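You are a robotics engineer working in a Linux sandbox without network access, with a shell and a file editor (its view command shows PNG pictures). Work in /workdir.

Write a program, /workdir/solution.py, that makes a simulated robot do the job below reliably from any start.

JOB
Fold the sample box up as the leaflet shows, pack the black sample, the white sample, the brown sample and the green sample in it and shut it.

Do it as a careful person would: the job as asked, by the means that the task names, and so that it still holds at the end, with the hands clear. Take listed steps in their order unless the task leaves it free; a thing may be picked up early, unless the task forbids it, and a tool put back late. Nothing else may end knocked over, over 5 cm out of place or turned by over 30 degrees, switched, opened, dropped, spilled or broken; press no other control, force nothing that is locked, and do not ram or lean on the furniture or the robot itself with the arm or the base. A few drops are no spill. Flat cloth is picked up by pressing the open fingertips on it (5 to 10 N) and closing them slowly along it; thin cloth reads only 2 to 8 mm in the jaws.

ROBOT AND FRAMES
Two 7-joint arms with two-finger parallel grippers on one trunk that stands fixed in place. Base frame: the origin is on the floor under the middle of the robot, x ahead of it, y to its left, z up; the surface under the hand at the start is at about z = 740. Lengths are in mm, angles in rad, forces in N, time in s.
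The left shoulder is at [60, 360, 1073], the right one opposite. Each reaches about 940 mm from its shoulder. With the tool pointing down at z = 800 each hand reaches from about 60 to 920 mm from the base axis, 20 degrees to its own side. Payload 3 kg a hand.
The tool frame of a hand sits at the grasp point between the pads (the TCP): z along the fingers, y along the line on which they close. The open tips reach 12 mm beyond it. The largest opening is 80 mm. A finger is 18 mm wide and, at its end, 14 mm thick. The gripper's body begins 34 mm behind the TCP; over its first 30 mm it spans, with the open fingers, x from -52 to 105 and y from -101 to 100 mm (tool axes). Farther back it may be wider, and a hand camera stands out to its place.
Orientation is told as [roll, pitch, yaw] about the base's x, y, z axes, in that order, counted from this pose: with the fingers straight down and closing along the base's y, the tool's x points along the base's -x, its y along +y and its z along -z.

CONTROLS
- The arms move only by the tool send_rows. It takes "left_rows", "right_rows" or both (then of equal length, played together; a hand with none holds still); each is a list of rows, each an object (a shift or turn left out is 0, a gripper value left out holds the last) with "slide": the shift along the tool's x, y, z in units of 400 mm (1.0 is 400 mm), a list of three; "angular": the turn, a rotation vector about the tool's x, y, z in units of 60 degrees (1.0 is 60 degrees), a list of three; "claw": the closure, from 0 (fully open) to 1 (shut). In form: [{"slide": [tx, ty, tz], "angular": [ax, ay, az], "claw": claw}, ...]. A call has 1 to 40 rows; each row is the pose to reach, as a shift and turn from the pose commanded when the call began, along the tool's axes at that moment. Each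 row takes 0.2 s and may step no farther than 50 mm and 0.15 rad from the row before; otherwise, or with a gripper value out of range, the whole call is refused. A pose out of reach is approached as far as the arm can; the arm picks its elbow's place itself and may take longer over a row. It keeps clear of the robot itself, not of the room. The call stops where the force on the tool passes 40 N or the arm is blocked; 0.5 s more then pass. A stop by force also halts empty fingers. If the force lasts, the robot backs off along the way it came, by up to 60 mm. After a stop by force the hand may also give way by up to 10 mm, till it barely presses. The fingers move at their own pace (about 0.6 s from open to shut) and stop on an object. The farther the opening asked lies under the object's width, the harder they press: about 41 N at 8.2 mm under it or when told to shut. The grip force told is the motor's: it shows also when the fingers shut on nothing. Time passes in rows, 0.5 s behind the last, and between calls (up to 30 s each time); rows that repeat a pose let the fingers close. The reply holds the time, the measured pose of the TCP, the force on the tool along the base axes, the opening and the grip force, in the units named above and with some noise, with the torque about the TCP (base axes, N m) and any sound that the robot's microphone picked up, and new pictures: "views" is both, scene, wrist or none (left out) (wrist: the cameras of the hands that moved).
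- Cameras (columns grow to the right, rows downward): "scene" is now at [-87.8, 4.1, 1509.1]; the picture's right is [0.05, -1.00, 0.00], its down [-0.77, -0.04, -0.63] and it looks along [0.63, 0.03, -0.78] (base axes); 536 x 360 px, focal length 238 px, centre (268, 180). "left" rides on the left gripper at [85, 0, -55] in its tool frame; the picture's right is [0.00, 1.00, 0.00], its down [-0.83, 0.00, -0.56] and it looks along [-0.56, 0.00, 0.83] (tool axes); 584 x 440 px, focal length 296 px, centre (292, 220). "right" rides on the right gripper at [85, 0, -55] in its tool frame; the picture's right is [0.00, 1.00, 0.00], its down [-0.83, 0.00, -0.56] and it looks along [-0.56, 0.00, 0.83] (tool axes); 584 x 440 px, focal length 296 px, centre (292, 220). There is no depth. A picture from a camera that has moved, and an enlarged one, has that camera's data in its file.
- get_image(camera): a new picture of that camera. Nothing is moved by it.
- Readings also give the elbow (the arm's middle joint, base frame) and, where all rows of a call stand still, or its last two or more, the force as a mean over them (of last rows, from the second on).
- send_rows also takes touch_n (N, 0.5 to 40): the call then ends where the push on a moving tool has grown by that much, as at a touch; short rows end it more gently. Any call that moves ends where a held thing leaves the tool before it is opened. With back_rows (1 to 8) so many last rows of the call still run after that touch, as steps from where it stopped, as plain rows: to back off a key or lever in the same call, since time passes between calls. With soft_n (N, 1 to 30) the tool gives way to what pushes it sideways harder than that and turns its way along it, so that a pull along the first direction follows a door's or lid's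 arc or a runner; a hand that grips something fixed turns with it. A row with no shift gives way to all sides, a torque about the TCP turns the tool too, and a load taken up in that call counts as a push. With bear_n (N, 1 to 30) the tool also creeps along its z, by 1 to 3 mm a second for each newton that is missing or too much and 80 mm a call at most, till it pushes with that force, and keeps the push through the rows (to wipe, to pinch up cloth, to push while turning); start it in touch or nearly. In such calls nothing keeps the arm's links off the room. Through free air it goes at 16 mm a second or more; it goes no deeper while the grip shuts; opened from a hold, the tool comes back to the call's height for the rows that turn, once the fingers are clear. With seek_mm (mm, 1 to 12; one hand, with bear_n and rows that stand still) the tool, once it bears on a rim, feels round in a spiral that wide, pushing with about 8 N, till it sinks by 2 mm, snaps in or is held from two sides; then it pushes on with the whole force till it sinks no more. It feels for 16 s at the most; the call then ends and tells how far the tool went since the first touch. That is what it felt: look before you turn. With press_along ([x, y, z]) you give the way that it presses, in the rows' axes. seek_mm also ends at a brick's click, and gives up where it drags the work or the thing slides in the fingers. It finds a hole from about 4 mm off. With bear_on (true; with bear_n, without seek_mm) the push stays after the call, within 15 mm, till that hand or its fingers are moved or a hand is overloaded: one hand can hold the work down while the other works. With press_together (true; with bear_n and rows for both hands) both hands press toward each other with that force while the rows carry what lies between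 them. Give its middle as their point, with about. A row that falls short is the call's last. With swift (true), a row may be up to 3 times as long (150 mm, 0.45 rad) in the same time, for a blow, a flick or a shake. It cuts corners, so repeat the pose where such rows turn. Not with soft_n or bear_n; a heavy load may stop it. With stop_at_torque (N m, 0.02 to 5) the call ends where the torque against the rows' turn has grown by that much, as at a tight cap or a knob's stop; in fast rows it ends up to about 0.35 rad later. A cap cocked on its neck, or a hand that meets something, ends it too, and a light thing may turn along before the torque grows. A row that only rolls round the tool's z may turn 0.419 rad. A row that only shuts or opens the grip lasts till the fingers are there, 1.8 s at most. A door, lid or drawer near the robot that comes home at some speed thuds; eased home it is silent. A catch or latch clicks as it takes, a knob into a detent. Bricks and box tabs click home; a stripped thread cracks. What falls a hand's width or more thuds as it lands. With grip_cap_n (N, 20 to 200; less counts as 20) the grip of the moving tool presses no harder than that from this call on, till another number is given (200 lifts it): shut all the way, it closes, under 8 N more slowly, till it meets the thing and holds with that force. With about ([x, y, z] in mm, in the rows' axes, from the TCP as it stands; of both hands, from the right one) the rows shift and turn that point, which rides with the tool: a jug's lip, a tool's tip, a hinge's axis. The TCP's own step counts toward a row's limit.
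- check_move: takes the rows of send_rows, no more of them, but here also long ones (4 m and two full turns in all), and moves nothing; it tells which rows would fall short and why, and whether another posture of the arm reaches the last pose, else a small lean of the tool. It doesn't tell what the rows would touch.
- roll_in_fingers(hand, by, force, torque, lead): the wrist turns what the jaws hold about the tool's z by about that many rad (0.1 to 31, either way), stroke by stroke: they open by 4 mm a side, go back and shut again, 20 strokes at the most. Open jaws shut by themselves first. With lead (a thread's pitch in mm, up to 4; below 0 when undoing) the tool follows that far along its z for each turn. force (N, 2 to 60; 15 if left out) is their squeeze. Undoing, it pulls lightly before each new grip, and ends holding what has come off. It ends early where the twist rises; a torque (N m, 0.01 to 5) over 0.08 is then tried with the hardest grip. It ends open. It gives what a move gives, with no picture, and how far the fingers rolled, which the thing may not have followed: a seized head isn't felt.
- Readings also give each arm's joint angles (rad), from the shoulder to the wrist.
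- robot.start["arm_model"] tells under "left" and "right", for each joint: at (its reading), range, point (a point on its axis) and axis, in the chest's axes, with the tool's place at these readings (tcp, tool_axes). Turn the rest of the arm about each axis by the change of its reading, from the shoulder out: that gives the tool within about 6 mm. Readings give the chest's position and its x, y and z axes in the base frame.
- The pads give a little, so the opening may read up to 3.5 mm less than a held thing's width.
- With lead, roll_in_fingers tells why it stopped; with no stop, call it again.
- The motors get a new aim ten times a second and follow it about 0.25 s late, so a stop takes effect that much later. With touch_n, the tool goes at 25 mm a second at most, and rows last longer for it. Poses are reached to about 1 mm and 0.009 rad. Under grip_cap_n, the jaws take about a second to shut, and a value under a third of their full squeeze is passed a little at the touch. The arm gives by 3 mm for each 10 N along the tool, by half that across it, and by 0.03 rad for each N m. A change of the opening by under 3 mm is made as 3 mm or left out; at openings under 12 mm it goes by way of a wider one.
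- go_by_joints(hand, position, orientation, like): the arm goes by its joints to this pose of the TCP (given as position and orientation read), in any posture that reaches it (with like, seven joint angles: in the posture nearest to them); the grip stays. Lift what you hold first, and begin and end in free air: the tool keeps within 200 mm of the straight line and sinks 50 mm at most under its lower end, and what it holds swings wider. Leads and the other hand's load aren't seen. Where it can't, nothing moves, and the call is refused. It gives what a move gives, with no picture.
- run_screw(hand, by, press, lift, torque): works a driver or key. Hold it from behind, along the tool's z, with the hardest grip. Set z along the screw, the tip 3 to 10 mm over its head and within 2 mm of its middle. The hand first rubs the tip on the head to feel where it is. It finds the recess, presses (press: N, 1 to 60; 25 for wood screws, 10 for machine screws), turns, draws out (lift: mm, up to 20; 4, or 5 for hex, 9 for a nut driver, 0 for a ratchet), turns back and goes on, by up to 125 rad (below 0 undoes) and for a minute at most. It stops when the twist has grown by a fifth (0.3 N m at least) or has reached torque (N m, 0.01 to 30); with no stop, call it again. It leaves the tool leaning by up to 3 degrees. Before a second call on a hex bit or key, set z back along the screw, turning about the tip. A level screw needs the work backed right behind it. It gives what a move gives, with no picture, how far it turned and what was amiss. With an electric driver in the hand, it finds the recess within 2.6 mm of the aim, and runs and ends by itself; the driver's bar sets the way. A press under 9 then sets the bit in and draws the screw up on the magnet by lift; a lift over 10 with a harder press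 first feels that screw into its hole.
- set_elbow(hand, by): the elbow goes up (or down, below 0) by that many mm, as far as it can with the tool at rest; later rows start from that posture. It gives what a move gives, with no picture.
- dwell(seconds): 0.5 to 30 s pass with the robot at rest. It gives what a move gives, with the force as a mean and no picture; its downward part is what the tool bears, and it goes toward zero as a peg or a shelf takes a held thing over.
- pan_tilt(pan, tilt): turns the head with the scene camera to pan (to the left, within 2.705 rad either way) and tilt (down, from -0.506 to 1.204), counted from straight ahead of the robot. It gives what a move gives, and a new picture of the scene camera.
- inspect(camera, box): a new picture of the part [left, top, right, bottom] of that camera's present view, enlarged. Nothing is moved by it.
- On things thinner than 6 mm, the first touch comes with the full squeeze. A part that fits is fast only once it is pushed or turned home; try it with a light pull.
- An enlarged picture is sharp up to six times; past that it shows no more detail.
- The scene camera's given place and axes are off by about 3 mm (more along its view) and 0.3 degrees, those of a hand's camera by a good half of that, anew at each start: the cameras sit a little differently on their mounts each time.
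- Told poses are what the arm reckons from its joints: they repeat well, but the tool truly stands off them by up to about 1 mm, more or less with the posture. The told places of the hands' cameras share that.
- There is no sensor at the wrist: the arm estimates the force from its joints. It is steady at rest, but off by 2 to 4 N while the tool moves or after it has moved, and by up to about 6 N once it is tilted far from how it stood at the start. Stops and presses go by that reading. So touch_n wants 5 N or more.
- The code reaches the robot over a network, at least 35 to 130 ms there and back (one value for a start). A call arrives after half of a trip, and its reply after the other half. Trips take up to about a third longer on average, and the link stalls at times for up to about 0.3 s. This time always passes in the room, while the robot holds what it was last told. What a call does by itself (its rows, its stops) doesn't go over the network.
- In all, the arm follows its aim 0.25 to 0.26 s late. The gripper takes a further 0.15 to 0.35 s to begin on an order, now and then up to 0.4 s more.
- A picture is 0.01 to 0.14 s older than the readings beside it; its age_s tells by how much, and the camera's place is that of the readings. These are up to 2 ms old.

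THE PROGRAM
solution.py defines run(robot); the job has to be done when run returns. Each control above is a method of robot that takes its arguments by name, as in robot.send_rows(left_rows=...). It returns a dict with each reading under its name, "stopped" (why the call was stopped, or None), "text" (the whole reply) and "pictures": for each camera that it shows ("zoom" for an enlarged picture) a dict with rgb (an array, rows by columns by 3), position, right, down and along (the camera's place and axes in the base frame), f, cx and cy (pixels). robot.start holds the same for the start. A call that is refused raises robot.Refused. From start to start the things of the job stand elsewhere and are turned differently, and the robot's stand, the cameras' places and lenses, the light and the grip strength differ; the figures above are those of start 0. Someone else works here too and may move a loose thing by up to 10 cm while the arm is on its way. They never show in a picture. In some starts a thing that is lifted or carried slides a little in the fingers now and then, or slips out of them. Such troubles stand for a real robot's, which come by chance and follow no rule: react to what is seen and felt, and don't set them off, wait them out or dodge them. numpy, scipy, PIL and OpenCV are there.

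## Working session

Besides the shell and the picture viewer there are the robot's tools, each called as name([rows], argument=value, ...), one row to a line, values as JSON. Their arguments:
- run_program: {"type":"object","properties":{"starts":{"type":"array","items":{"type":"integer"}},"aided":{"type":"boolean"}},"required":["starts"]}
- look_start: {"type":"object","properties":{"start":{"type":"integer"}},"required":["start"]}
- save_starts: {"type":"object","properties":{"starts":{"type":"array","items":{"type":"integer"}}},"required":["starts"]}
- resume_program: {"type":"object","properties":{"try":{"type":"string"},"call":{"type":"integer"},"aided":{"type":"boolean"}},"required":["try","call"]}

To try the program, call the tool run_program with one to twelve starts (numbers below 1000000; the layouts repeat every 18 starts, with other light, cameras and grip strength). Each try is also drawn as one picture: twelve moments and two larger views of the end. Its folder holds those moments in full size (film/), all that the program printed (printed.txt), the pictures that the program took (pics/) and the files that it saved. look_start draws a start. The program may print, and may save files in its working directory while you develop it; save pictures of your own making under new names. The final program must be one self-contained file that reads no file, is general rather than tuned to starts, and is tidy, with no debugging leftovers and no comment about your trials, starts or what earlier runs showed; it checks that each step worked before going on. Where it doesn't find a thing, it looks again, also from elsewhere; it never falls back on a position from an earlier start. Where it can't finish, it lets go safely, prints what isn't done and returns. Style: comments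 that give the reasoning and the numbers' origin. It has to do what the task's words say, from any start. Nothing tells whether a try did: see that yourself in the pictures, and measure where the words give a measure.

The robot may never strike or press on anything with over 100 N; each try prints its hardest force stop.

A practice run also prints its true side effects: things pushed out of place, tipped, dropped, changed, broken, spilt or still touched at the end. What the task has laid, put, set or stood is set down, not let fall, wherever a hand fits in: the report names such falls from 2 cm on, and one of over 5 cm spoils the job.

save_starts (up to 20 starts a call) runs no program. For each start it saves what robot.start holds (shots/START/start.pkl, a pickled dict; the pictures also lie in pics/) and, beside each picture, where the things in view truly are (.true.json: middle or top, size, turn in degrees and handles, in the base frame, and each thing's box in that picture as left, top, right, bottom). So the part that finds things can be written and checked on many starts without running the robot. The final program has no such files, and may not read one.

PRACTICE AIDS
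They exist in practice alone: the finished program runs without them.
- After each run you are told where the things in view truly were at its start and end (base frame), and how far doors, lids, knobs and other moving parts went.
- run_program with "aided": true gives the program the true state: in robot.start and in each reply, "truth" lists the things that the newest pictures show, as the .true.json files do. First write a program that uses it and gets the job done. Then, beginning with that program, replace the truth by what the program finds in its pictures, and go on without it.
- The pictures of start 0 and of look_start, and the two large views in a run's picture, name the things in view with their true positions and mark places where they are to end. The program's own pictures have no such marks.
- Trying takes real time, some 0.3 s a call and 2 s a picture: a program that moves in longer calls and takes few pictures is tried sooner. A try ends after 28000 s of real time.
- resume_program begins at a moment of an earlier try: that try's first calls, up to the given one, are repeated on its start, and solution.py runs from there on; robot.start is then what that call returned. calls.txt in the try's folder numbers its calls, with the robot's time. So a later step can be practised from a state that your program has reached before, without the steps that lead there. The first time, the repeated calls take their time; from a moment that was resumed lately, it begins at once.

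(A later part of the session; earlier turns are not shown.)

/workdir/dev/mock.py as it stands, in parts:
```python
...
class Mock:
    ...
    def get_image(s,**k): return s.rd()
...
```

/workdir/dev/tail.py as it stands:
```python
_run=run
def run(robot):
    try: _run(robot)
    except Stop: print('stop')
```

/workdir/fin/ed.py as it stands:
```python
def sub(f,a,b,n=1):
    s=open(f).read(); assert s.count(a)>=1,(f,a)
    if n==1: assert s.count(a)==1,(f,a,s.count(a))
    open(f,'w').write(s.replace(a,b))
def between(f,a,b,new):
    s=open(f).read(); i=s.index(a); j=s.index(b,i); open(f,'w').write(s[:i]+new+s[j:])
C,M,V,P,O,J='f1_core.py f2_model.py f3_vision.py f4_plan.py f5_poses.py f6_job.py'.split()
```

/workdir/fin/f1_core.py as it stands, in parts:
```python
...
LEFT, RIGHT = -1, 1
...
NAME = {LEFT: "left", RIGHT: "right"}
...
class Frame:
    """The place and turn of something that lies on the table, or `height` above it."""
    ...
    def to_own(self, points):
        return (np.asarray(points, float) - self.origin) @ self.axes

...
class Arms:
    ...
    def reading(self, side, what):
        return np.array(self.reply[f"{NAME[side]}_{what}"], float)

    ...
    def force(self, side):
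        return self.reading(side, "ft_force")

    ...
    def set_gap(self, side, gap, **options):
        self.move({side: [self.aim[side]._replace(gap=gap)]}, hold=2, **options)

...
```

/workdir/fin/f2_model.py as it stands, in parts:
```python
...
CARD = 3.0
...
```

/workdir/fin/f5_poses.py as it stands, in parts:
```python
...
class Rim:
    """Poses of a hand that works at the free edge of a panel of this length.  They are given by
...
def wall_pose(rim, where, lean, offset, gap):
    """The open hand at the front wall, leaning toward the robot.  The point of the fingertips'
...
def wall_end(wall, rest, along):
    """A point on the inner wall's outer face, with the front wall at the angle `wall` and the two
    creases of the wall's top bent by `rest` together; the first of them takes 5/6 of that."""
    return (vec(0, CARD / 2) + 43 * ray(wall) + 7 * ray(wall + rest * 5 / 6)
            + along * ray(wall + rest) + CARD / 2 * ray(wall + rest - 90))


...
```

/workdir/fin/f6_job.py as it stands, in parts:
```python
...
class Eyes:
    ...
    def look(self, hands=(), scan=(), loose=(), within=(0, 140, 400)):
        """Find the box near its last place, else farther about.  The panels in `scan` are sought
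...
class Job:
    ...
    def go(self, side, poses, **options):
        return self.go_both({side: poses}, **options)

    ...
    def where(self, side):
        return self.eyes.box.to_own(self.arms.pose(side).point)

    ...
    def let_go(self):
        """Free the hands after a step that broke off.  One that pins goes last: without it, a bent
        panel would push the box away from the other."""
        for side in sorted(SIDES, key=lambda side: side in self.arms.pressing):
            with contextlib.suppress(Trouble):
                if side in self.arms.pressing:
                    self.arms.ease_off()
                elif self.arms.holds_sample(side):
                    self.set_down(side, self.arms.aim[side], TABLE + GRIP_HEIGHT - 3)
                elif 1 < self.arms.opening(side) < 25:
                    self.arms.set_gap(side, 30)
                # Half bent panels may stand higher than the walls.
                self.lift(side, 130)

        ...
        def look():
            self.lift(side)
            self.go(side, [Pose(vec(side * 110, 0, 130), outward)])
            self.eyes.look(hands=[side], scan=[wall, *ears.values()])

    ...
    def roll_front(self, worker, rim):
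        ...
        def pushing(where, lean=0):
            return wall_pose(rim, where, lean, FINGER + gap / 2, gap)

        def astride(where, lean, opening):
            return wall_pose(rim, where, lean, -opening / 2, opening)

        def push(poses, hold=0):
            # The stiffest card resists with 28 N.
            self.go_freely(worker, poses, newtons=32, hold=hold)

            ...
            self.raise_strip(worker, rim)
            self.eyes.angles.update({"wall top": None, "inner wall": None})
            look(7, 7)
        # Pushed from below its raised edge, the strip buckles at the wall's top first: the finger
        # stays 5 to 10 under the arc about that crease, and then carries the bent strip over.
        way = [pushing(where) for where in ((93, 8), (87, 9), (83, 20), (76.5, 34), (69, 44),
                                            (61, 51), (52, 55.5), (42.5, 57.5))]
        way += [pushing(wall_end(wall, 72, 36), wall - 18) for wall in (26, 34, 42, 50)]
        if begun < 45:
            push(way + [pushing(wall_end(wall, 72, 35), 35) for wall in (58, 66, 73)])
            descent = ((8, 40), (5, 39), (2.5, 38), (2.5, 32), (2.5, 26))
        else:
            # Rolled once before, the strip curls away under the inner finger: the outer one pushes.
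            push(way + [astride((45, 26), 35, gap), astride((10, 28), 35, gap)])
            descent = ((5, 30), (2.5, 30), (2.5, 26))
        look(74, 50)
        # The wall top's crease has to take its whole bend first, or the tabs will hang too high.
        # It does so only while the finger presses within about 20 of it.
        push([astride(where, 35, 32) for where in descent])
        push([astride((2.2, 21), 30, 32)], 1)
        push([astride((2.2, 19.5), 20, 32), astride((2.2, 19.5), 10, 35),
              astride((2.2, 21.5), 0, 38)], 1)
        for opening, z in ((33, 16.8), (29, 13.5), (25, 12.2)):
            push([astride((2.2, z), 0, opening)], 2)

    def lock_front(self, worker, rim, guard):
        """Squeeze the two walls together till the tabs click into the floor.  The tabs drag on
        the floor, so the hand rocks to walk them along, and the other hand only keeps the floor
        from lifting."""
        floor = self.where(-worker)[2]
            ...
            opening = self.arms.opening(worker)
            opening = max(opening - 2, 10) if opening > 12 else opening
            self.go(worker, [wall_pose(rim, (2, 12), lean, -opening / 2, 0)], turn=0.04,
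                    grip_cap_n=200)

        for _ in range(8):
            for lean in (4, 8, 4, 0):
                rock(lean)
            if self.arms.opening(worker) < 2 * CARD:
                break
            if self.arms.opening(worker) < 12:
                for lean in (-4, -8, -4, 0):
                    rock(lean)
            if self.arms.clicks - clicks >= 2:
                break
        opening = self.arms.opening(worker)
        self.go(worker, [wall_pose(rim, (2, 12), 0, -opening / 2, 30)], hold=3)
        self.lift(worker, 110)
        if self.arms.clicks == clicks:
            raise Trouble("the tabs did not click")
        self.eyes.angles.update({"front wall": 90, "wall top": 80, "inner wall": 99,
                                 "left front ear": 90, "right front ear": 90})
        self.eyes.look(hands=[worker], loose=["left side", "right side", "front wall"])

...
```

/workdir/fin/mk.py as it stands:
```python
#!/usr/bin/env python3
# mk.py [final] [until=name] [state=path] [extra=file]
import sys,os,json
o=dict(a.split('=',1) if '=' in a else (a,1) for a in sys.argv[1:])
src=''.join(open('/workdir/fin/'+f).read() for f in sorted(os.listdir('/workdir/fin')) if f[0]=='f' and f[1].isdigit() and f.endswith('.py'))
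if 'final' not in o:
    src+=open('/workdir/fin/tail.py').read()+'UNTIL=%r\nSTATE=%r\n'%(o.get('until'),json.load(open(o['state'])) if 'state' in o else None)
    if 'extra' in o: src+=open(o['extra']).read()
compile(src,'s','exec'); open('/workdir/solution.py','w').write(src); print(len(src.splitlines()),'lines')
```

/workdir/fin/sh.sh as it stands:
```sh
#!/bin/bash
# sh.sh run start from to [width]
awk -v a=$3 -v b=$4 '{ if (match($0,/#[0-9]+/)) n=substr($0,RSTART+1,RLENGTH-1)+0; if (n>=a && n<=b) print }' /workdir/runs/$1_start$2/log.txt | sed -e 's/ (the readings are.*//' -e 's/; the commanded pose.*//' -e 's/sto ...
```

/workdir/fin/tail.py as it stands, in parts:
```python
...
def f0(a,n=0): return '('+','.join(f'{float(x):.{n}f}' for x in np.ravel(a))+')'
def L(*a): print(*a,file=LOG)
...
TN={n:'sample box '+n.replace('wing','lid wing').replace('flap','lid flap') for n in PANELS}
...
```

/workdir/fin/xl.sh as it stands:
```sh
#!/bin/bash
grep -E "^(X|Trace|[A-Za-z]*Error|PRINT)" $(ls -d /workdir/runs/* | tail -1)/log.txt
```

resume_program(try="085_start62", call=197, aided=true)

```text
start 62: the program ran to its end; ended at 406 s after 37 calls; force stops 0; side effects: none; picture: runs/098_start62/film.png
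truly, at the start (base frame, mm): sample box middle [525.0, 168.0, 741.0], turned -84.0 degrees; sample middle [606.0, -26.0, 762.0], turned 102.0 degrees; sample box inside top [527.0, 168.0, 743.0], turned -84.0 degrees; sample middle [529.0, -39.0, 762.0], turned 95.0 degrees; sample middle [452.0, -51.0, 762.0], turned 97.0 degrees; sample middle [374.0, -63.0, 762.0], turned 104.0 degrees; sample box left back ear middle [614.0, 301.0, 741.0], turned to 0.0 degrees (shut 90.0, open 0.0); sample box left lid wing middle [716.0, 302.0, 741.0], turned to 0.0 degrees (shut 90.0, open 0.0); sample box back wall middle [628.0, 179.0, 741.0], turned to -0.0 degrees (shut 90.0, open 0.0); sample box lid middle [725.0, 189.0, 741.0], turned to 0.0 degrees (shut 90.0, open 0.0); sample box left side middle [512.0, 290.0, 741.0], turned to 0.0 degrees (shut 90.0, open 0.0); sample box lid flap middle [818.0, 199.0, 741.0], turned to 0.0 degrees (shut 90.0, open 0.0); sample box right back ear middle [640.0, 57.0, 741.0], turned to 0.0 degrees (shut 90.0, open 0.0); sample box right lid wing middle [740.0, 77.0, 741.0], turned to 0.0 degrees (shut 90.0, open 0.0); sample box left front ear middle [407.0, 279.0, 741.0], turned to -0.0 degrees (shut 90.0, open 0.0); sample box front wall middle [422.0, 157.0, 741.0], turned to -0.0 degrees (shut 90.0, open 0.0)
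truly, at the end (base frame, mm): sample box middle [590.0, 212.0, 742.0], turned -113.0 degrees; sample middle [606.0, -26.0, 762.0], turned 102.0 degrees; sample box inside top [591.0, 212.0, 743.0], turned -113.0 degrees; sample middle [529.0, -39.0, 762.0], turned 95.0 degrees; sample middle [452.0, -51.0, 762.0], turned 97.0 degrees; sample middle [374.0, -63.0, 762.0], turned 104.0 degrees; sample box right back ear middle [633.0, 110.0, 764.0], turned to 85.6 degrees (shut 90.0, open 0.0); sample box right side middle [549.0, 119.0, 763.0], turned to 88.7 degrees (shut 90.0, open 0.0); sample box wall top middle [517.0, 243.0, 785.0], turned to 79.1 degrees (shut 90.0, open 0.0); sample box back wall middle [684.0, 172.0, 742.0], turned to -0.1 degrees (shut 90.0, open 0.0); sample box inner wall middle [521.0, 242.0, 765.0], turned to 99.7 degrees (shut 90.0, open 0.0); sample box front wall middle [514.0, 245.0, 763.0], turned to 89.4 degrees (shut 90.0, open 0.0); sample box left front ear middle [547.0, 312.0, 764.0], turned to 89.5 degrees (shut 90.0, open 0.0); sample box left side middle [630.0, 306.0, 763.0], turned to 88.7 degrees (shut 90.0, open 0.0); sample box left back ear middle [694.0, 252.0, 764.0], turned to 83.9 degrees (shut 90.0, open 0.0); sample box lid middle [775.0, 133.0, 741.0], turned to 0.1 degrees (shut 90.0, open 0.0)
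truly, parts that move: sample box left back ear turns from 90 (shut) to 0 (open) degrees: 0 at the start, 0 to 84.1 on the way, 83.9 at the end; sample box left lid wing turns from 90 (shut) to 0 (open) degrees: 0 at the start, 0 to 0 on the way, 0 at the end; sample box back wall turns from 90 (shut) to 0 (open) degrees: -0 at the start, -1.2 to 0.2 on the way, -0.1 at the end; sample box lid turns from 90 (shut) to 0 (open) degrees: 0 at the start, 0 to 0.1 on the way, 0.1 at the end; sample box left side turns from 90 (shut) to 0 (open) degrees: 0 at the start, 0 to 91.9 on the way, 88.7 at the end; sample box lid flap turns from 90 (shut) to 0 (open) degrees: 0 at the start, 0 to 0 on the way, 0 at the end; sample box right back ear turns from 90 (shut) to 0 (open) degrees: 0 at the start, 0 to 85.9 on the way, 85.6 at the end; sample box right lid wing turns from 90 (shut) to 0 (open) degrees: 0 at the start, 0 to 0 on the way, 0 at the end
```

```bash
cd /workdir/fin; ./xl.sh; ./sh.sh 085 62 330 420 200 | grep -E "PRINT|STOP|LOOK|grip_cap" | head -50
```

```text
X (20, 34) 35 40 | fw 76 wt 65 iw 10 s 81 84 e 88 90 box(0.7,3.0,1.0) vz (-92.4,56.4) F (-1,7) w40.5 g2
X (13, 32.5) 35 36 | fw 80 wt 71 iw 10 s 81 84 e 93 90 box(0.7,3.0,1.0) vz (-86.5,53.8) F (-1,6) w36.8 g1
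X (7.5, 30.5) 35 32 | fw 81 wt 78 iw 11 s 84 85 e 98 89 box(0.7,3.0,1.0) vz (-82.1,51.1) F (0,8) w32.2 g2
X (5, 26) 35 32 | fw 83 wt 88 iw 11 s 88 88 e 99 90 box(-0.3,2.6,1.0) vz (-80.2,46.7) F (-1,8) w32.2 g2
X (3, 21.5) 30 32 | fw 85 wt 95 iw 12 s 92 90 e 100 91 box(-0.3,2.6,1.0) vz (-77.4,44.0) F (-5,15) w32.2 g3
X (2.5, 21.5) 20 37 | fw 87 wt 94 iw 14 s 92 90 e 99 92 box(-0.3,2.6,1.0) vz (-71.1,43.6) F (-4,14) w37.5 g1
X (2.5, 21.5) 10 37 | fw 88 wt 90 iw 26 s 92 89 e 98 91 box(-0.3,2.6,1.0) vz (-66.7,42.8) F (-2,17) w37.5 g0
X (2.5, 21.5) 0 37 | fw 87 wt 93 iw 40 s 91 89 e 91 89 box(-0.3,2.6,1.0) vz (-64.4,34.4) F (3,5) w37.5 g1
X (3, 16.8) 0 33 | fw 88 wt 97 iw 45 s 90 90 e 90 90 box(-0.3,2.6,1.0) vz (-66.3,29.4) F (3,3) w33.0 g2
X (3, 13.5) 0 29 | fw 88 wt 98 iw 53 s 90 90 e 90 90 box(-0.3,2.6,1.0) vz (-68.8,25.9) F (3,4) w29.2 g1
X (3, 12.2) 0 25 | fw 88 wt 98 iw 58 s 90 90 e 90 90 box(-0.3,2.6,1.0) vz (-70.2,24.7) F (4,3) w25.8 g1
X locked 210
  #330 535 2 {grip_cap_n: 200} L(-23.8,-80.5,23.8) F(1,3,-2) w9.8  
  #331 536 2 {grip_cap_n: 200} L(-24.1,-79.2,24.0) F(1,1,-2) w9.0  
  #332 537 2 {grip_cap_n: 200} L(-24.2,-78.3,25.0) F(1,-0,-1) w9.0  
  #333 538 2 {grip_cap_n: 200} L(-23.6,-78.0,26.2) F(-1,1,2) w9.0  
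  #334 539 2 {grip_cap_n: 200} L(-23.6,-76.5,26.5) F(-1,-1,4) w10.0  
  #335 540 2 {grip_cap_n: 200} L(-24.2,-77.6,25.3) F(-1,1,2) w9.0  
  #336 541 2 {grip_cap_n: 200} L(-23.7,-79.1,24.7) F(0,0,-2) w9.0  
  #337 542 2 {grip_cap_n: 200} L(-23.8,-79.7,24.1) F(1,2,-4) w9.0  
  #338 543 2 {grip_cap_n: 200} L(-23.8,-80.7,23.8) F(1,2,-2) w9.8  
  #339 544 2 {grip_cap_n: 200} L(-23.7,-79.3,24.1) F(0,1,-2) w9.0  
  #340 544 2 {grip_cap_n: 200} L(-23.9,-78.9,24.8) F(-0,1,-1) w9.0  
  #341 545 2 {grip_cap_n: 200} L(-23.5,-77.6,26.5) F(-1,-0,2) w9.0  
  #342 546 2 {grip_cap_n: 200} L(-23.9,-76.7,26.3) F(-1,-2,6) w10.0  
  #343 547 2 {grip_cap_n: 200} L(-23.3,-76.8,25.5) F(-1,-1,2) w9.0  
  #344 549 2 {grip_cap_n: 200} L(-23.7,-78.6,24.9) F(-1,-0,-2) w9.0  
  #345 550 2 {grip_cap_n: 200} L(-24.2,-79.6,24.6) F(-0,2,-4) w9.0  
  #346 551 2 {grip_cap_n: 200} L(-24.1,-80.2,24.9) F(0,3,-3) w9.8  
  #347 552 2 {grip_cap_n: 200} L(-23.9,-78.9,25.2) F(-0,0,-3) w9.0  
  #348 554 2 {grip_cap_n: 200} L(-23.8,-78.0,24.4) F(-1,-1,-1) w9.0  
  #349 555 2 {grip_cap_n: 200} L(-23.9,-77.7,26.6) F(-0,1,3) w9.0  
  #350 556 2 {grip_cap_n: 200} L(-23.9,-76.7,26.3) F(-0,-1,5) w10.0  
  #351 556 2 {grip_cap_n: 200} L(-23.6,-76.8,25.7) F(0,1,2) w9.0  
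  #352 558 2 {grip_cap_n: 200} L(-23.7,-78.5,24.8) F(0,0,-2) w9.0  
  #353 558 2 {grip_cap_n: 200} L(-23.8,-79.2,24.3) F(0,1,-3) w9.0  
  #354 559 2 {grip_cap_n: 200} L(-23.6,-80.3,24.2) F(0,3,-4) w9.5  
  #355 560 2 {grip_cap_n: 200} L(-23.7,-79.4,24.6) F(-0,1,-3) w9.0  
  #356 561 2 {grip_cap_n: 200} L(-23.6,-78.3,24.5) F(-0,1,-1) w9.0  
  #357 562 2 {grip_cap_n: 200} L(-23.4,-77.1,26.2) F(-2,-0,2) w9.0  
  #358 563 2 {grip_cap_n: 200} L(-23.5,-76.3,27.2) F(-1,-2,4) w10.0  
  #359 564 2 {grip_cap_n: 200} L(-23.9,-77.1,25.9) F(-0,1,1) w9.0  
  #360 565 2 {grip_cap_n: 200} L(-23.4,-78.3,24.9) F(-0,-0,-2) w9.0  
  #361 566 2 {grip_cap_n: 200} L(-23.7,-79.4,24.3) F(2,-0,-4) w9.0  
  #362 567 2 {grip_cap_n: 200} L(-23.8,-80.0,24.2) F(1,0,-3) w9.5  
  #363 568 2 {grip_cap_n: 200} L(-23.7,-79.2,24.4) F(1,1,-5) w9.0  
  #364 569 2 {grip_cap_n: 200} L(-24.3,-77.8,24.7) F(1,0,-1) w9.0  
  #365 570 2 {grip_cap_n: 200} L(-23.6,-77.2,26.9) F(0,1,2) w9.0  
  #366 571 2 {grip_cap_n: 200} L(-23.8,-76.0,26.7) F(1,-1,4) w10.0  
  #367 572 2 {grip_cap_n: 200} L(-23.6,-76.9,26.0) F(1,-1,2) w9.0  
  #368 573 2 {grip_cap_n: 200} L(-24.0,-78.4,24.6) F(0,-1,-1) w9.0  
PRINT #370 Trouble with the front wall: the tabs did not click
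 LOOK #374 p67 share (0.79) (587.7,224.0,-114.4) err (0.7,0.0,-0.4) fw 50/52, wt nan/39, iw nan/72, ls 81/86, lfe 88/88, lbe 86/84, rs 84/84, rfe 89/88, rbe 87/86
 LOOK #381 p72 share (0.77) (587.3,223.7,-114.1) err (0.3,-0.3,-0.1) fw 50/52, wt nan/39, iw nan/72, ls 81/86, lfe 88/88, lbe 86/84, rs 84/84, rfe 89/88, rbe 87/86
 LOOK #392 p74 share (0.75) (589.8,225.8,-114.4) err (1.8,-0.2,-0.4) fw 74/74, wt nan/39, iw nan/72, ls 81/86, lfe 88/88, lbe 86/84, rs 84/84, rfe 89/88, rbe 87/86
  #396 618 4 {touch_n: 32} L(-24.2,-67.2,32.4) F(1,-3,-3) w31.0 pin27 STOP row 3 (left hand): the held thing left the tool
  #398 620 3 {touch_n: 32} L(-24.1,-69.6,26.7) F(-2,-1,-1) w28.2 pin28 STOP row 3 (left hand): the held thing left the tool
  #400 622 3 {touch_n: 32} L(-24.1,-71.7,25.0) F(1,1,-0) w25.2 pin27 STOP row 3 (left hand): the held thing left the tool
  #404 628 2 {grip_cap_n: 200} L(-24.6,-73.2,24.7) F(1,-0,-2) w9.0  
  #405 629 2 {grip_cap_n: 200} L(-23.6,-79.5,24.1) F(3,7,-4) w9.8  
  #406 630 2 {grip_cap_n: 200} L(-24.1,-78.9,24.8) F(-1,3,-2) w9.0  
  #407 632 2 {grip_cap_n: 200} L(-24.6,-79.6,24.3) F(-0,0,-1) w9.0  
```

```bash
cd /workdir; for d in runs/085_* runs/080_*; do echo -n "$d: "; awk '/STEP.*front wall/{f=1} /STEP.*flap/{f=0} f&&/grip_cap_n.: 200/{match($0,/w[0-9.]+/); printf "%s ", substr($0,RSTART+1,RLENGTH-1); n++; if(n>=14) exit}' $d/log.txt; echo; done
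```

```text
runs/085_start54: 29.9 20.0 15.9 15.6 15.5 10.5 10.5 9.5 9.4 9.6 10.7 9.6 9.4 29.9 
runs/085_start55: 18.2 13.7 13.2 11.8 9.6 10.6 9.6 9.4 
runs/085_start56: 19.9 17.1 17.1 17.5 13.6 11.5 10.8 10.8 10.5 10.5 9.4 9.4 9.4 10.1 
runs/085_start57: 20.3 16.1 15.7 15.0 10.8 10.8 9.8 9.1 9.4 10.5 9.4 9.4 9.4 10.1 
runs/085_start58: 20.3 16.4 16.1 16.1 12.2 11.4 10.7 10.1 9.6 10.7 9.6 9.4 9.4 10.4 
runs/085_start59: 20.2 16.5 16.2 16.2 11.5 11.5 10.9 10.4 9.8 10.4 9.5 9.2 9.5 10.4 
runs/085_start60: 20.7 16.2 16.2 15.9 11.4 10.8 10.2 9.9 9.6 10.8 9.6 9.3 9.6 10.5 
runs/085_start61: 18.6 13.7 12.2 9.1 9.5 10.3 9.5 9.1 9.1 9.9 9.1 9.1 9.5 10.3 
runs/085_start62: 9.2 9.8 9.2 9.0 9.2 10.0 9.5 9.0 9.0 9.8 9.0 9.0 9.0 10.0 
runs/085_start63: 19.1 14.5 14.1 13.0 9.9 10.3 9.4 9.2 9.7 10.5 9.7 9.4 
runs/085_start64: 21.3 20.6 20.4 20.8 18.8 15.6 15.6 15.9 14.4 13.9 13.9 14.2 12.2 11.1 
runs/085_start65: 20.1 15.5 15.3 15.1 10.6 10.7 10.0 9.3 9.7 10.7 9.7 9.3 9.3 10.2 
runs/080_start36: 29.8 18.0 13.6 13.3 13.3 9.3 10.2 9.6 9.3 9.6 10.5 9.6 9.3 29.8 
runs/080_start37: 15.0 12.2 11.4 9.2 9.4 10.3 9.5 9.4 
runs/080_start42: 20.4 16.6 16.4 16.4 12.0 11.1 10.5 10.5 10.1 10.7 9.9 9.2 9.2 10.1 
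runs/080_start45: 18.8 14.4 13.9 12.5 9.1 10.1 9.3 9.3 9.5 10.4 9.5 9.3 29.8 
runs/080_start46: 16.8 12.3 11.8 9.1 9.3 10.3 9.4 9.2 9.2 9.9 9.3 9.2 9.4 10.2 
runs/080_start48: 13.7 10.7 10.0 9.2 9.2 10.4 9.6 9.2 
runs/080_start49: 20.1 15.2 14.8 14.4 10.3 10.3 9.5 9.1 9.5 10.3 9.5 9.5 30.0 
runs/080_start51: 19.0 13.8 12.5 9.2 9.2 10.2 9.5 9.2 9.2 10.0 9.2 9.2 9.5 10.2 
runs/080_start52: 19.8 15.4 14.4 13.4 10.2 10.2 9.6 9.3 9.6 10.6 9.6 9.3 
runs/080_start53: 30.0 19.7 17.3 17.3 17.6 14.6 12.2 11.9 11.9 12.7 10.8 9.7 9.2 9.5 
```

```bash
cd /workdir/fin; cp f6_job.py old/f6_job_$(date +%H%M).py; python3 - <<'E'
import sys; sys.path.insert(0,'/workdir/fin')
from ed import *
sub(J,'''        if begun < 45:
            push(way + [pushing(wall_end(wall, 72, 35), 35) for wall in (58, 66, 73)])
            descent = ((8, 40), (5, 39), (2.5, 38), (2.5, 32), (2.5, 26))
        else:
            # Rolled once before, the strip curls away under the inner finger: the outer one pushes.
            push(way + [astride((45, 26), 35, gap), astride((10, 28), 35, gap)])
            descent = ((5, 30), (2.5, 30), (2.5, 26))
        look(74, 50)
        # The wall top's crease has to take its whole bend first, or the tabs will hang too high.
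        # It does so only while the finger presses within about 20 of it.
        push([astride(where, 35, 32) for where in descent])
        push([astride((2.2, 21), 30, 32)], 1)
        push([astride((2.2, 19.5), 20, 32), astride((2.2, 19.5), 10, 35),
              astride((2.2, 21.5), 0, 38)], 1)
        for opening, z in ((33, 16.8), (29, 13.5), (25, 12.2)):
            push([astride((2.2, z), 0, opening)], 2)
''','''        if begun < 45:
            push(way + [pushing(wall_end(wall, 72, 35), 35) for wall in (58, 66, 73)])
            look(74, 50)
            # The outer finger comes in low, lest it land on top of a wall that lags behind.
            push([astride((20, 34), 35, gap), astride((13, 32.5), 35, 36)])
        else:
            # Rolled once before, the strip curls away under the inner finger: the outer one pushes.
            push(way + [astride((45, 26), 35, gap), astride((10, 28), 35, gap)])
            look(74, 50)
        # The wall top's crease has to take its whole bend first, or the tabs will hang too high.
        # For that the finger presses within about 20 of it, and the wall stays a little short of
        # upright: pressed against the ears it would swing them in, under the inner wall.
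        push([astride((7.5, 30.5), 35, 32), astride((5, 26), 35, 32)])
        push([astride((3, 21.5), 30, 32)], 1)
        push([astride((2.5, 21.5), 20, 37)], 1)
        push([astride((2.5, 21.5), 0, 37)])
        # The hand moves before the jaws close, or the outer one would shove the box.
        for opening, z in ((33, 16.8), (29, 13.5), (25, 12.2)):
            pose = astride((3, z), 0, opening)
            push([pose._replace(gap=None), pose], 2)
''')
sub(J,'''            if self.arms.opening(worker) < 2 * CARD:
                break
''','''            # The walls may have left the jaws, or the inner one may lie across them.
            if not 2 * CARD < self.arms.opening(worker) < 26:
                break
''')
sub(J,"self.go(worker, [wall_pose(rim, (2, 12), 0, -opening / 2, 30)], hold=3)","self.go(worker, [wall_pose(rim, (2, 12), 0, -opening / 2, opening + 21)], hold=3)")
sub(J,'''                elif 1 < self.arms.opening(side) < 25:
                    self.arms.set_gap(side, 30)
''','''                elif 1 < self.arms.opening(side) < 36:
                    # Card between the jaws would be lifted along.
                    self.arms.set_gap(side, self.arms.opening(side) + 21)
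''')
E
sed -n 830,960p f6_job.py; ls /workdir/runs/085_start62/state*; sed -n 120,200p tail.py
```

```text
            raise Trouble("the fingers met something beside it")
        arms.set_gap(RIGHT, 0, grip_cap_n=200)
        if not arms.holds_sample(RIGHT):
            arms.set_gap(RIGHT, 80 if arms.opening(RIGHT) > 50 else 53)
            raise Trouble("the fingers did not close on its sides")
        return grip._replace(gap=None)

    def put_in(self, colour):
        arms, eyes = self.arms, self.eyes
        arms.move({RIGHT: [raised(arms.aim[RIGHT], TABLE + CARRY)]}, step=15, holding=True)
        # In along its own row, so that it never hangs over a sample that is packed already.
        over = slot_pose(colour, CARRY)
        way = [over._replace(point=vec(150, *over.point[1:]))] if self.where(RIGHT)[0] > 150 else []
        for _ in range(3):
            box = eyes.box
            self.go(RIGHT, way + [over], step=30, holding=True)
            eyes.look(hands=[RIGHT])
            if eyes.box.distance(box) < 10:
                break
            way = []
        # Down to just over the other samples, and on with the arm's lag taken out.
        if self.go(RIGHT, [slot_pose(colour, CARRY - 6), slot_pose(colour, 42)], step=5, touch_n=6,
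                   holding=True) or not arms.holds_sample(RIGHT):
            raise Trouble("it did not go down between the walls")
        slot = slot_pose(colour, 38)
        slot = eyes.box.pose(slot._replace(point=slot.point + self.lag(RIGHT) * (1, 1, 0)))
        floor = TABLE + CARD + GRIP_HEIGHT
        arms.move({RIGHT: [slot, slot._replace(point=vec(*slot.point[:2], floor - 4))]}, step=4,
                  touch_n=6, holding=True)
        if arms.pose(RIGHT).point[2] > floor + 13 or not arms.holds_sample(RIGHT):
            raise Trouble("it did not go down to the floor")
        self.finished.add(f"{colour} sample")
        arms.set_gap(RIGHT, SAMPLE[1] + 4.5)

    def set_down(self, side, pose, lowest):
        """Lower what the hand holds under this pose until it rests, and open the fingers."""
        down = Pose(vec(*pose.point[:2], lowest), pose.axes)
        self.arms.move({side: [down]}, step=4, touch_n=6, holding=True)
        self.arms.set_gap(side, 53)

    # ----------------------------------------------------------------- shutting

    def shut_step(self):
        hands = {side: [wing_pose(side, *state) for state in
                        ((0, 0, 128), (20, 4, 94), (45, 9, 94), (87, 30, 94), (87, 76, 110))]
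                 for side in SIDES}
        hands[LEFT] += [aside_pose(LEFT), lid_top_pose(50), lid_top_pose(90)]
        hands[RIGHT].append(aside_pose(RIGHT))
        # The hands lean toward the shoulders, which folds the arms tighter than in other steps.
        return Step("lid", self.shut, hands, FLOOR_CORNERS, ["back wall", "lid"], (-108, -72), 330)

    def carry(self, states, **options):
        return self.go_both({side: [wing_pose(side, *state) for state in states] for side in SIDES},
                            **options)

    def shut(self):
        angles = self.eyes.angles
        # After a try that failed, the wings may be in already.
        if angles["back wall"] + angles["lid"] < 160:
            self.swing_lid(angles["back wall"], angles["lid"])
        else:
            self.come({side: aside_pose(side) for side in SIDES})
        self.press_lid()
        self.check_lid()

    def swing_lid(self, wall, lid):
        """Both hands squeeze the wings in and carry the lid over by them, so that the wings go down
        inside the sides.  The back wall rises first; the lid's own crease follows by a fifth."""
        wide = 107 + 35 * cos(min(self.eyes.angles[f"{NAME[side]} wing"] for side in SIDES))
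        beside = {side: wing_pose(side, wall, lid, wide) for side in SIDES}
        self.come(beside)
        self.go_both({side: [raised(pose, 62)] for side, pose in beside.items()}, step=30)
        if self.carry([(wall, lid, wide)], step=5, touch_n=12):
            raise Trouble("a hand met something beside the wings")
        self.carry([(wall, lid, 94)], step=4)
        upright, over = (85, max(lid, 17), 94), (87, max(lid, 48), 94)
        self.carry([*np.linspace((wall, lid, 94), upright, 20)[1:],
                    *np.linspace(upright, over, 7)[1:]], step=10)
        if self.carry(np.linspace(over, (87, 78, 94), 7)[1:], step=8, touch_n=10):
            raise Trouble("a wing did not go in")
        self.carry([(87, 78, 96), (87, 76, 110)], step=6)
        self.go_both({side: [aside_pose(side)] for side in SIDES}, step=12)

    def press_lid(self):
        self.go(LEFT, [lid_top_pose(50)])
        self.go(LEFT, [lid_top_pose(60), lid_top_pose(72)], step=5)
        self.go(LEFT, [lid_top_pose(81), lid_top_pose(90), lid_top_pose(92)], step=5, touch_n=10)
        if self.where(LEFT)[2] > lid_top_pose(87).point[2]:
            # The flap stands on the front wall: ease off and push it in.
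            self.go(LEFT, [lid_top_pose(72)], step=5)
            self.go(RIGHT, [flap_push_pose(-130, 100), flap_push_pose(-100, 64)])
            self.go(RIGHT, [flap_push_pose(-69, 64)], step=5, touch_n=8)
            self.go(LEFT, [lid_top_pose(81)], step=5, touch_n=10)
            self.go(RIGHT, [flap_push_pose(-100, 80), flap_push_pose(-130, 110)])
            self.go(LEFT, [lid_top_pose(90), lid_top_pose(92)], step=5, touch_n=12)
            if self.where(LEFT)[2] > lid_top_pose(87).point[2]:
                raise Trouble("it does not go down")
        self.arms.wait(10)      # the creases lose some of their spring

    def check_lid(self):
        """The finger has felt the lid down.  It has stayed so if its print does not move.  The
        arm may hide the print from the head, so the hand's camera is asked too."""
        eyes = self.eyes
        held = [eyes.lid_print(view, 92) for view in eyes.box_views(eyes.box, [LEFT])]
        self.lift(LEFT, 130)
        self.arms.wait(5)
        views = eyes.box_views(eyes.box, [LEFT])

        def agreement(lid):
            return np.vdot(held, [eyes.lid_print(view, lid) for view in views])

        if max(range(94, 60, -1), key=agreement) < 86:
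            raise Trouble("it does not stay shut")


def run(robot):
    job = Job(robot)
    try:
        job.get_ready()
        job.do()
    except (Trouble, robot.Refused) as trouble:
        left = [name for name in ALL_STEPS if name not in job.finished]
        print(f"Stopped: {trouble}.  Not done: {', '.join(left)}.")
        try:
            job.let_go()
            job.park()
        except (Trouble, robot.Refused) as further:
            print("The hands could not be parked:", further)
/workdir/runs/085_start62/state_104.json
/workdir/runs/085_start62/state_141.json
/workdir/runs/085_start62/state_173.json
/workdir/runs/085_start62/state_24.json
/workdir/runs/085_start62/state_280.json
/workdir/runs/085_start62/state_376.json
/workdir/runs/085_start62/state_476.json
/workdir/runs/085_start62/state_57.json
    A.edge,A.leaflet,A.board=(Frame(*d[k]) for k in('edge','leaflet','board')); A.samples={k:Frame(*v) for k,v in d['samples'].items()}
    job.elbows={int(k):np.array(v) for k,v in d['elbows'].items()}
    E.turn_head(*d['head'])
def run(robot):
    P=Proxy(robot,STATE['n'] if STATE else 0); job=Job(P); P.job=job; instrument(job,P); t0=time.time()
    th=job.eyes.turn_head
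    def th2(*a): P.head=a; th(*a)
    job.eyes.turn_head=th2
    try:
        if STATE: restore(job,STATE)
        else: job.get_ready()
        CUSTOM(job,P)
    except SystemExit: pass
    except Trouble as e:
        L('PRINT stopped',e); job.let_go(); job.park()
    except Exception:
        L(traceback.format_exc()); print(traceback.format_exc()[-400:])
    L('END #%d t=%.0f real=%.0f'%(P.n,P.t,time.time()-t0),sorted(job.finished))
def CUSTOM(job,P): job.do()
```

```bash
cd /workdir/fin; ./mk.py state=/workdir/runs/085_start62/state_280.json until=flap && echo built
```

```text
2128 lines
built
```

resume_program(try="085_start62", call=280, aided=true)

```text
start 62: the program ran to its end; ended at 1078 s after 498 calls; force stops 0; side effects: none; picture: runs/099_start62/film.png
truly, at the start (base frame, mm): sample box middle [525.0, 168.0, 741.0], turned -84.0 degrees; sample middle [606.0, -26.0, 762.0], turned 102.0 degrees; sample box inside top [527.0, 168.0, 743.0], turned -84.0 degrees; sample middle [529.0, -39.0, 762.0], turned 95.0 degrees; sample middle [452.0, -51.0, 762.0], turned 97.0 degrees; sample middle [374.0, -63.0, 762.0], turned 104.0 degrees; sample box left back ear middle [614.0, 301.0, 741.0], turned to 0.0 degrees (shut 90.0, open 0.0); sample box left lid wing middle [716.0, 302.0, 741.0], turned to 0.0 degrees (shut 90.0, open 0.0); sample box back wall middle [628.0, 179.0, 741.0], turned to -0.0 degrees (shut 90.0, open 0.0); sample box lid middle [725.0, 189.0, 741.0], turned to 0.0 degrees (shut 90.0, open 0.0); sample box left side middle [512.0, 290.0, 741.0], turned to 0.0 degrees (shut 90.0, open 0.0); sample box lid flap middle [818.0, 199.0, 741.0], turned to 0.0 degrees (shut 90.0, open 0.0); sample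 box right back ear middle [640.0, 57.0, 741.0], turned to 0.0 degrees (shut 90.0, open 0.0); sample box right lid wing middle [740.0, 77.0, 741.0], turned to 0.0 degrees (shut 90.0, open 0.0); sample box left front ear middle [407.0, 279.0, 741.0], turned to -0.0 degrees (shut 90.0, open 0.0); sample box front wall middle [422.0, 157.0, 741.0], turned to -0.0 degrees (shut 90.0, open 0.0)
truly, at the end (base frame, mm): sample box middle [580.0, 254.0, 742.0], turned -117.0 degrees; sample middle [606.0, -26.0, 762.0], turned 102.0 degrees; sample box inside top [581.0, 253.0, 743.0], turned -117.0 degrees; sample middle [529.0, -39.0, 762.0], turned 95.0 degrees; sample middle [452.0, -51.0, 762.0], turned 97.0 degrees; sample middle [374.0, -63.0, 762.0], turned 104.0 degrees; sample box wall top middle [483.0, 302.0, 779.0], turned to 39.1 degrees (shut 90.0, open 0.0); sample box inner wall middle [501.0, 293.0, 788.0], turned to 72.1 degrees (shut 90.0, open 0.0); box leaflet middle [710.0, 597.0, 873.0], turned -75.0 degrees; sample box front wall middle [495.0, 296.0, 759.0], turned to 51.8 degrees (shut 90.0, open 0.0); sample box left side middle [626.0, 346.0, 763.0], turned to 85.6 degrees (shut 90.0, open 0.0); sample box right front ear middle [475.0, 221.0, 766.0], turned to 88.6 degrees (shut 90.0, open 0.0); sample box left back ear middle [688.0, 288.0, 765.0], turned to 83.3 degrees (shut 90.0, open 0.0)
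truly, parts that move: sample box left back ear turns from 90 (shut) to 0 (open) degrees: 0 at the start, 0 to 84.1 on the way, 83.3 at the end; sample box left lid wing turns from 90 (shut) to 0 (open) degrees: 0 at the start, 0 to 0 on the way, 0 at the end; sample box back wall turns from 90 (shut) to 0 (open) degrees: -0 at the start, -1.2 to 1.6 on the way, -0.1 at the end; sample box lid turns from 90 (shut) to 0 (open) degrees: 0 at the start, -0.5 to 0.3 on the way, 0.1 at the end; sample box left side turns from 90 (shut) to 0 (open) degrees: 0 at the start, 0 to 88.2 on the way, 85.6 at the end; sample box lid flap turns from 90 (shut) to 0 (open) degrees: 0 at the start, 0 to 0 on the way, 0 at the end; sample box right back ear turns from 90 (shut) to 0 (open) degrees: 0 at the start, 0 to 85.9 on the way, 85.2 at the end; sample box right lid wing turns from 90 (shut) to 0 (open) degrees: 0 at the start, 0 to 1.5 on the way, 1.5 at the end
Trouble with the front wall: the tabs did not click
Trouble with the front wall: the tabs did not click
Trouble with the front wall: the tabs did not click
Trouble with the front wall: the tabs did not click
Trouble with the front wall: the tabs did not click
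```

```bash
cd /workdir; d=$(ls -d runs/* | tail -1); grep -E "PRINT|LOOK|STEP|END|touch_n.: 32|click" $d/log.txt | cut -c1-190 | head -70
```

```text
 LOOK #282 p2 share (0.76) (590.3,216.0,-114.1) err (1.3,-0.0,-0.1) fw 50/52, wt nan/39, iw nan/72, ls 81/86, lfe 88/88, lbe 86, rs 84, rfe 89/89, rbe 87 cpu 0.1
STEP #285 t=468 front wall ['left', 'right'] room 22 elbows (-14,521,1347) (-25,-541,1332)
 LOOK #289 p7 share (0.79) (590.3,215.4,-113.8) err (1.3,-0.6,0.2) fw 50/52, wt nan/39, iw nan/72, ls 81/86, lfe 88/88, lbe 86/84, rs 84/84, rfe 89/89, rbe 87/86 cpu 0.2
  #297 494 send_ 40 {'touch_n': 32} L(-25.4,-91.1,48.1) F(1,-1,0) w40.0 pin27  
  #298 495 send_ 2 {'touch_n': 32} L(-24.7,-82.9,48.6) F(1,-3,-0) w40.2 pin27  
 LOOK #300 p9 share (0.81) (591.8,217.2,-114.0) err (1.8,-0.8,-0.0) fw 74/72, wt nan/39, iw nan/72, ls 81/86, lfe 88/88, lbe 86/84, rs 84/84, rfe 89/90, rbe 87/86 cpu 0.1
  #301 498 send_ 3 {'touch_n': 32} L(-25.1,-81.7,44.6) F(2,-2,1) w31.8 pin26  
  #302 499 send_ 3 {'touch_n': 32} L(-25.0,-78.2,39.3) F(1,-2,2) w32.0 pin27  
  #303 500 send_ 3 {'touch_n': 32} L(-24.9,-72.2,37.3) F(-0,-4,0) w37.5 pin29  
  #304 501 send_ 3 {'touch_n': 32} L(-25.2,-66.1,31.9) F(-1,-4,-0) w37.5 pin29  
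  #305 502 send_ 5 {'touch_n': 32} L(-24.7,-68.5,28.2) F(1,1,1) w37.0 pin28 STOP stopped in row 2 (left hand): the held thing left the tool; the commanded pose is now the measured one 
  #306 504 send_ 4 {'touch_n': 32} L(-24.2,-68.8,28.3) F(1,-3,-0) w33.2 pin28  
  #307 506 send_ 4 {'touch_n': 32} L(-24.0,-70.0,25.4) F(-0,-4,2) w29.5 pin28 STOP stopped in row 4 (left hand): the held thing left the tool; the commanded pose is now the measured one 
  #308 507 send_ 1 {'touch_n': 32} L(-24.0,-70.1,25.4) F(-1,-0,0) w29.5 pin28  
  #309 508 send_ 4 {'touch_n': 32} L(-23.6,-72.0,24.4) F(-1,2,0) w25.8 pin28 STOP stopped in row 2 (left hand): the held thing left the tool; the commanded pose is now the measured one 
  #310 509 send_ 3 {'touch_n': 32} L(-23.7,-72.2,24.6) F(-0,-0,-0) w25.2 pin28  
PRINT #378 Trouble with the front wall: the tabs did not click
 LOOK #383 p10 share (0.78) (587.0,222.6,-114.6) err (1.0,-0.4,0.4) fw 50/52, wt nan/39, iw nan/72, ls 81/86, lfe 88/88, lbe 86/84, rs 84/84, rfe 89/89, rbe 87/86 cpu 0.1
STEP #386 t=589 front wall ['left', 'right'] room 21 elbows (-11,511,1354) (-28,-548,1325)
 LOOK #390 p15 share (0.77) (587.1,222.4,-114.4) err (1.1,-0.6,0.6) fw 50/52, wt nan/39, iw nan/72, ls 81/86, lfe 88/88, lbe 86/84, rs 84/84, rfe 89/89, rbe 87/86 cpu 0.2
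  #398 616 send_ 40 {'touch_n': 32} L(-23.7,-90.2,50.0) F(0,-1,-1) w40.2 pin26  
  #399 617 send_ 2 {'touch_n': 32} L(-23.8,-81.3,50.8) F(-0,-4,0) w40.2 pin26  
 LOOK #401 p17 share (0.80) (589.2,224.2,-114.5) err (1.2,-0.8,0.5) fw 74/76, wt nan/39, iw nan/72, ls 81/86, lfe 88/88, lbe 86/84, rs 84/84, rfe 89/89, rbe 87/86 cpu 0.1
  #402 618 send_ 3 {'touch_n': 32} L(-23.6,-80.4,46.4) F(1,-4,0) w32.5 pin27  
  #403 620 send_ 3 {'touch_n': 32} L(-24.5,-76.2,41.6) F(-1,-3,1) w32.5 pin26  
  #404 622 send_ 3 {'touch_n': 32} L(-24.1,-70.5,39.9) F(-0,-4,-1) w37.2 pin29  
  #405 623 send_ 3 {'touch_n': 32} L(-24.4,-64.7,34.7) F(-2,-2,0) w37.0 pin29  
  #406 625 send_ 5 {'touch_n': 32} L(-23.7,-66.9,29.7) F(1,2,0) w33.8 pin28  
  #407 626 send_ 4 {'touch_n': 32} L(-24.1,-69.0,26.8) F(-1,3,0) w29.8 pin29 STOP stopped in row 2 (left hand): the held thing left the tool; the commanded pose is now the measured one 
  #408 627 send_ 3 {'touch_n': 32} L(-23.8,-70.0,26.2) F(-1,2,0) w29.0 pin28  
  #409 628 send_ 4 {'touch_n': 32} L(-23.8,-71.2,24.3) F(-1,3,-1) w25.5 pin28  
PRINT #477 Trouble with the front wall: the tabs did not click
 LOOK #483 p18 share (0.78) (584.7,230.4,-114.8) err (0.7,-0.6,0.2) fw 50/52, wt nan/39, iw nan/72, ls 81/86, lfe 88/88, lbe 86/84, rs 84/84, rfe 89/88, rbe 87/86 cpu 0.1
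STEP #486 t=717 front wall ['left', 'right'] room 20 elbows (-25,534,1336) (-26,-546,1327)
 LOOK #490 p23 share (0.77) (584.6,229.9,-114.7) err (0.6,-1.1,0.3) fw 50/52, wt nan/39, iw nan/72, ls 81/86, lfe 88/88, lbe 86/84, rs 84/84, rfe 89/88, rbe 87/85 cpu 0.1
  #498 743 send_ 40 {'touch_n': 32} L(-23.9,-92.1,48.6) F(1,-2,-0) w40.0 pin27  
  #499 744 send_ 2 {'touch_n': 32} L(-23.6,-83.7,48.6) F(2,-3,-1) w40.2 pin27  
 LOOK #501 p25 share (0.77) (586.8,232.2,-114.9) err (1.8,-0.8,0.1) fw 74/70, wt nan/39, iw nan/72, ls 81/86, lfe 88/88, lbe 86/84, rs 84/84, rfe 89/90, rbe 87/85 cpu 0.1
  #502 745 send_ 3 {'touch_n': 32} L(-24.1,-82.3,44.6) F(0,-4,1) w29.0 pin26  
  #503 747 send_ 3 {'touch_n': 32} L(-23.5,-77.4,39.0) F(1,1,1) w32.8 pin28  
  #504 748 send_ 3 {'touch_n': 32} L(-23.6,-72.0,38.6) F(1,-3,-0) w37.0 pin28  
  #505 749 send_ 3 {'touch_n': 32} L(-23.9,-67.3,32.3) F(-2,-2,0) w37.2 pin28  
  #506 751 send_ 5 {'touch_n': 32} L(-23.1,-68.8,27.5) F(1,3,-0) w33.8 pin28  
  #507 752 send_ 4 {'touch_n': 32} L(-23.4,-70.8,24.4) F(1,2,0) w29.8 pin28 STOP stopped in row 2 (left hand): the held thing left the tool; the commanded pose is now the measured one 
  #508 754 send_ 3 {'touch_n': 32} L(-23.9,-70.5,25.5) F(0,-2,-0) w29.5 pin28  
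  #509 756 send_ 4 {'touch_n': 32} L(-24.0,-72.5,25.0) F(-1,-1,2) w25.0 pin27  
PRINT #577 Trouble with the front wall: the tabs did not click
 LOOK #582 p26 share (0.77) (583.6,238.2,-115.6) err (1.6,0.2,0.4) fw 50/52, wt nan/39, iw nan/72, ls 81/86, lfe 88/88, lbe 86/84, rs 84/84, rfe 89/89, rbe 87/85 cpu 0.1
STEP #585 t=842 front wall ['left', 'right'] room 19 elbows (-19,531,1339) (-33,-548,1323)
 LOOK #589 p31 share (0.77) (583.2,237.8,-115.3) err (1.2,-0.2,0.7) fw 50/52, wt nan/39, iw nan/72, ls 81/86, lfe 88/88, lbe 86/84, rs 84/84, rfe 89/89, rbe 87/85 cpu 0.1
  #596 867 send_ 40 {'touch_n': 32} L(-24.0,-89.4,49.4) F(1,-2,1) w40.0 pin27  
  #597 868 send_ 2 {'touch_n': 32} L(-24.4,-80.8,50.9) F(1,-4,0) w40.2 pin27  
 LOOK #599 p33 share (0.74) (585.7,239.7,-115.4) err (1.7,-0.3,0.6) fw 74/75, wt nan/39, iw nan/72, ls 81/86, lfe 88/88, lbe 86/84, rs 84/84, rfe 89/89, rbe 87/85 cpu 0.1
  #600 869 send_ 3 {'touch_n': 32} L(-24.1,-79.4,46.9) F(1,-4,2) w32.5 pin27  
  #601 871 send_ 3 {'touch_n': 32} L(-24.5,-76.0,41.9) F(-0,-5,1) w32.0 pin27  
  #602 872 send_ 3 {'touch_n': 32} L(-24.1,-70.3,39.7) F(2,-6,-2) w37.5 pin26  
  #603 873 send_ 3 {'touch_n': 32} L(-25.0,-64.7,34.4) F(-2,-4,-0) w37.8 pin28  
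  #604 875 send_ 5 {'touch_n': 32} L(-24.1,-68.2,29.8) F(0,-0,-2) w32.5 pin28 STOP stopped in row 3 (left hand): the held thing left the tool; the commanded pose is now the measured one 
  #605 876 send_ 3 {'touch_n': 32} L(-24.1,-68.2,29.7) F(1,-3,1) w32.5 pin28  
  #606 878 send_ 4 {'touch_n': 32} L(-24.0,-69.1,25.5) F(-0,2,0) w29.0 pin28  
  #607 880 send_ 4 {'touch_n': 32} L(-24.0,-70.9,23.4) F(-0,2,-1) w25.5 pin28  
PRINT #675 Trouble with the front wall: the tabs did not click
 LOOK #680 p34 share (0.78) (581.9,245.4,-115.8) err (0.9,-0.6,0.2) fw 50/52, wt nan/39, iw nan/72, ls 81/86, lfe 88/88, lbe 86/83, rs 84/84, rfe 89/88, rbe 87/85 cpu 0.1
STEP #683 t=960 front wall ['left', 'right'] room 17 elbows (-16,525,1345) (-30,-552,1321)
 LOOK #687 p39 share (0.77) (581.7,245.1,-115.6) err (0.7,-0.9,0.4) fw 50/52, wt nan/39, iw nan/72, ls 81/86, lfe 88/88, lbe 86/83, rs 84/84, rfe 89/88, rbe 87/85 cpu 0.1
  #695 987 send_ 40 {'touch_n': 32} L(-24.3,-89.7,49.2) F(-0,-1,0) w40.0 pin28  
  #696 988 send_ 2 {'touch_n': 32} L(-23.8,-81.4,50.0) F(2,-4,0) w40.2 pin28  
 LOOK #698 p41 share (0.75) (585.0,247.7,-115.8) err (2.0,-0.3,0.2) fw 74/74, wt nan/39, iw nan/72, ls 81/86, lfe 88/88, lbe 86/83, rs 84/84, rfe 89/89, rbe 87/85 cpu 0.1
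  #699 990 send_ 3 {'touch_n': 32} L(-23.3,-79.7,46.3) F(0,-4,1) w32.5 pin28  
  #700 991 send_ 3 {'touch_n': 32} L(-24.2,-75.9,40.9) F(-0,-3,0) w32.0 pin27  
```

```bash
cd /workdir/fin; grep -E "^  #3(0[89]|1[0-9]) " ../runs/099_start62/log.txt | cut -c1-150; sed -n '305,320p' ../runs/099_start62/calls.txt | cut -c1-120; cat > xs/repair.py <<'E'
def CUSTOM(job,P):
    E=job.eyes; E.box=Frame(591.8,217.2,-114.0); worker=LEFT
    rim=Rim((worker*24,-81.5),(0,-1),90.8,(worker,0,0),40)
    def show(tag):
        P.get_image(camera=NAME[worker]); t=lambda n:P.truth.get(TN[n],{}).get('now',np.nan)
        b=P.truth['sample box']; a=job.arms; w=job.where(worker)
        L('X',tag,'| fw %.0f wt %.0f iw %.0f'%(t('front wall'),t('wall top'),t('inner wall')),'box'+f0(E.box.to_own(b['centre']),1),'vz',f0(w[1:],1),'F',f0((a.force(worker)@E.box.axes)[1:]),'w%.1f g%.0f'%(a.opening(worker),a.reading(worker,'finger_force')),'clicks',a.clicks)
    show('start')
    job.go(worker,[wall_pose(rim,(2,12),0,-4.5,20)],hold=3); show('open')
    job.go(worker,[wall_pose(rim,(2,24),0,-4.5,None)],step=6); show('up')
    job.go(worker,[wall_pose(rim,(2,24),0,-4.5,0)],hold=5,grip_cap_n=20); show('grip')
    for z in (21,18,15,12,9,6):
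        job.go(worker,[wall_pose(rim,(2,z),0,-4.5,None)],step=3,hold=1); show(z)
E
./mk.py state=/workdir/runs/085_start62/state_280.json extra=xs/repair.py && echo built
```

```text
  #308 507 send_ 1 {'touch_n': 32} L(-24.0,-70.1,25.4) F(-1,-0,0) w29.5 pin28  
  #309 508 send_ 4 {'touch_n': 32} L(-23.6,-72.0,24.4) F(-1,2,0) w25.8 pin28 STOP stopped in row 2 (left hand): the held thing left the tool; the comm
  #310 509 send_ 3 {'touch_n': 32} L(-23.7,-72.2,24.6) F(-0,-0,-0) w25.2 pin28  
  #311 510 send_ 4  R(61.1,43.1,21.4) F(0,-3,1) w0.0  
  #312 512 send_ 2  R(57.8,42.8,17.5) F(1,-2,2) w0.0  
  #313 513 send_ 2 {'grip_cap_n': 200} L(-24.3,-72.7,24.3) F(1,-1,-1) w9.0  
  #314 514 send_ 2 {'grip_cap_n': 200} L(-23.7,-78.5,24.2) F(1,7,-0) w9.5  
  #315 515 send_ 2 {'grip_cap_n': 200} L(-23.8,-78.2,24.2) F(1,3,-1) w9.0  
  #316 516 send_ 2 {'grip_cap_n': 200} L(-24.6,-79.3,24.1) F(-0,-1,-0) w9.0  
  #317 517 send_ 2 {'grip_cap_n': 200} L(-24.6,-77.9,25.4) F(-2,-1,3) w9.0  
  #318 518 send_ 2 {'grip_cap_n': 200} L(-24.1,-76.4,25.8) F(-1,-2,5) w10.0  
  #319 519 send_ 2 {'grip_cap_n': 200} L(-24.0,-77.2,24.8) F(-0,-0,1) w9.2  
305 502.0 s send_rows
306 503.9 s send_rows
307 506.1 s send_rows
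308 506.9 s send_rows
309 508.0 s send_rows
310 509.2 s send_rows
311 510.5 s send_rows
312 511.5 s send_rows
313 513.3 s send_rows
314 514.2 s send_rows
315 515.2 s send_rows
316 516.2 s send_rows
317 517.1 s send_rows
318 518.1 s send_rows
319 519.0 s send_rows
320 520.0 s send_rows
2141 lines
built
```

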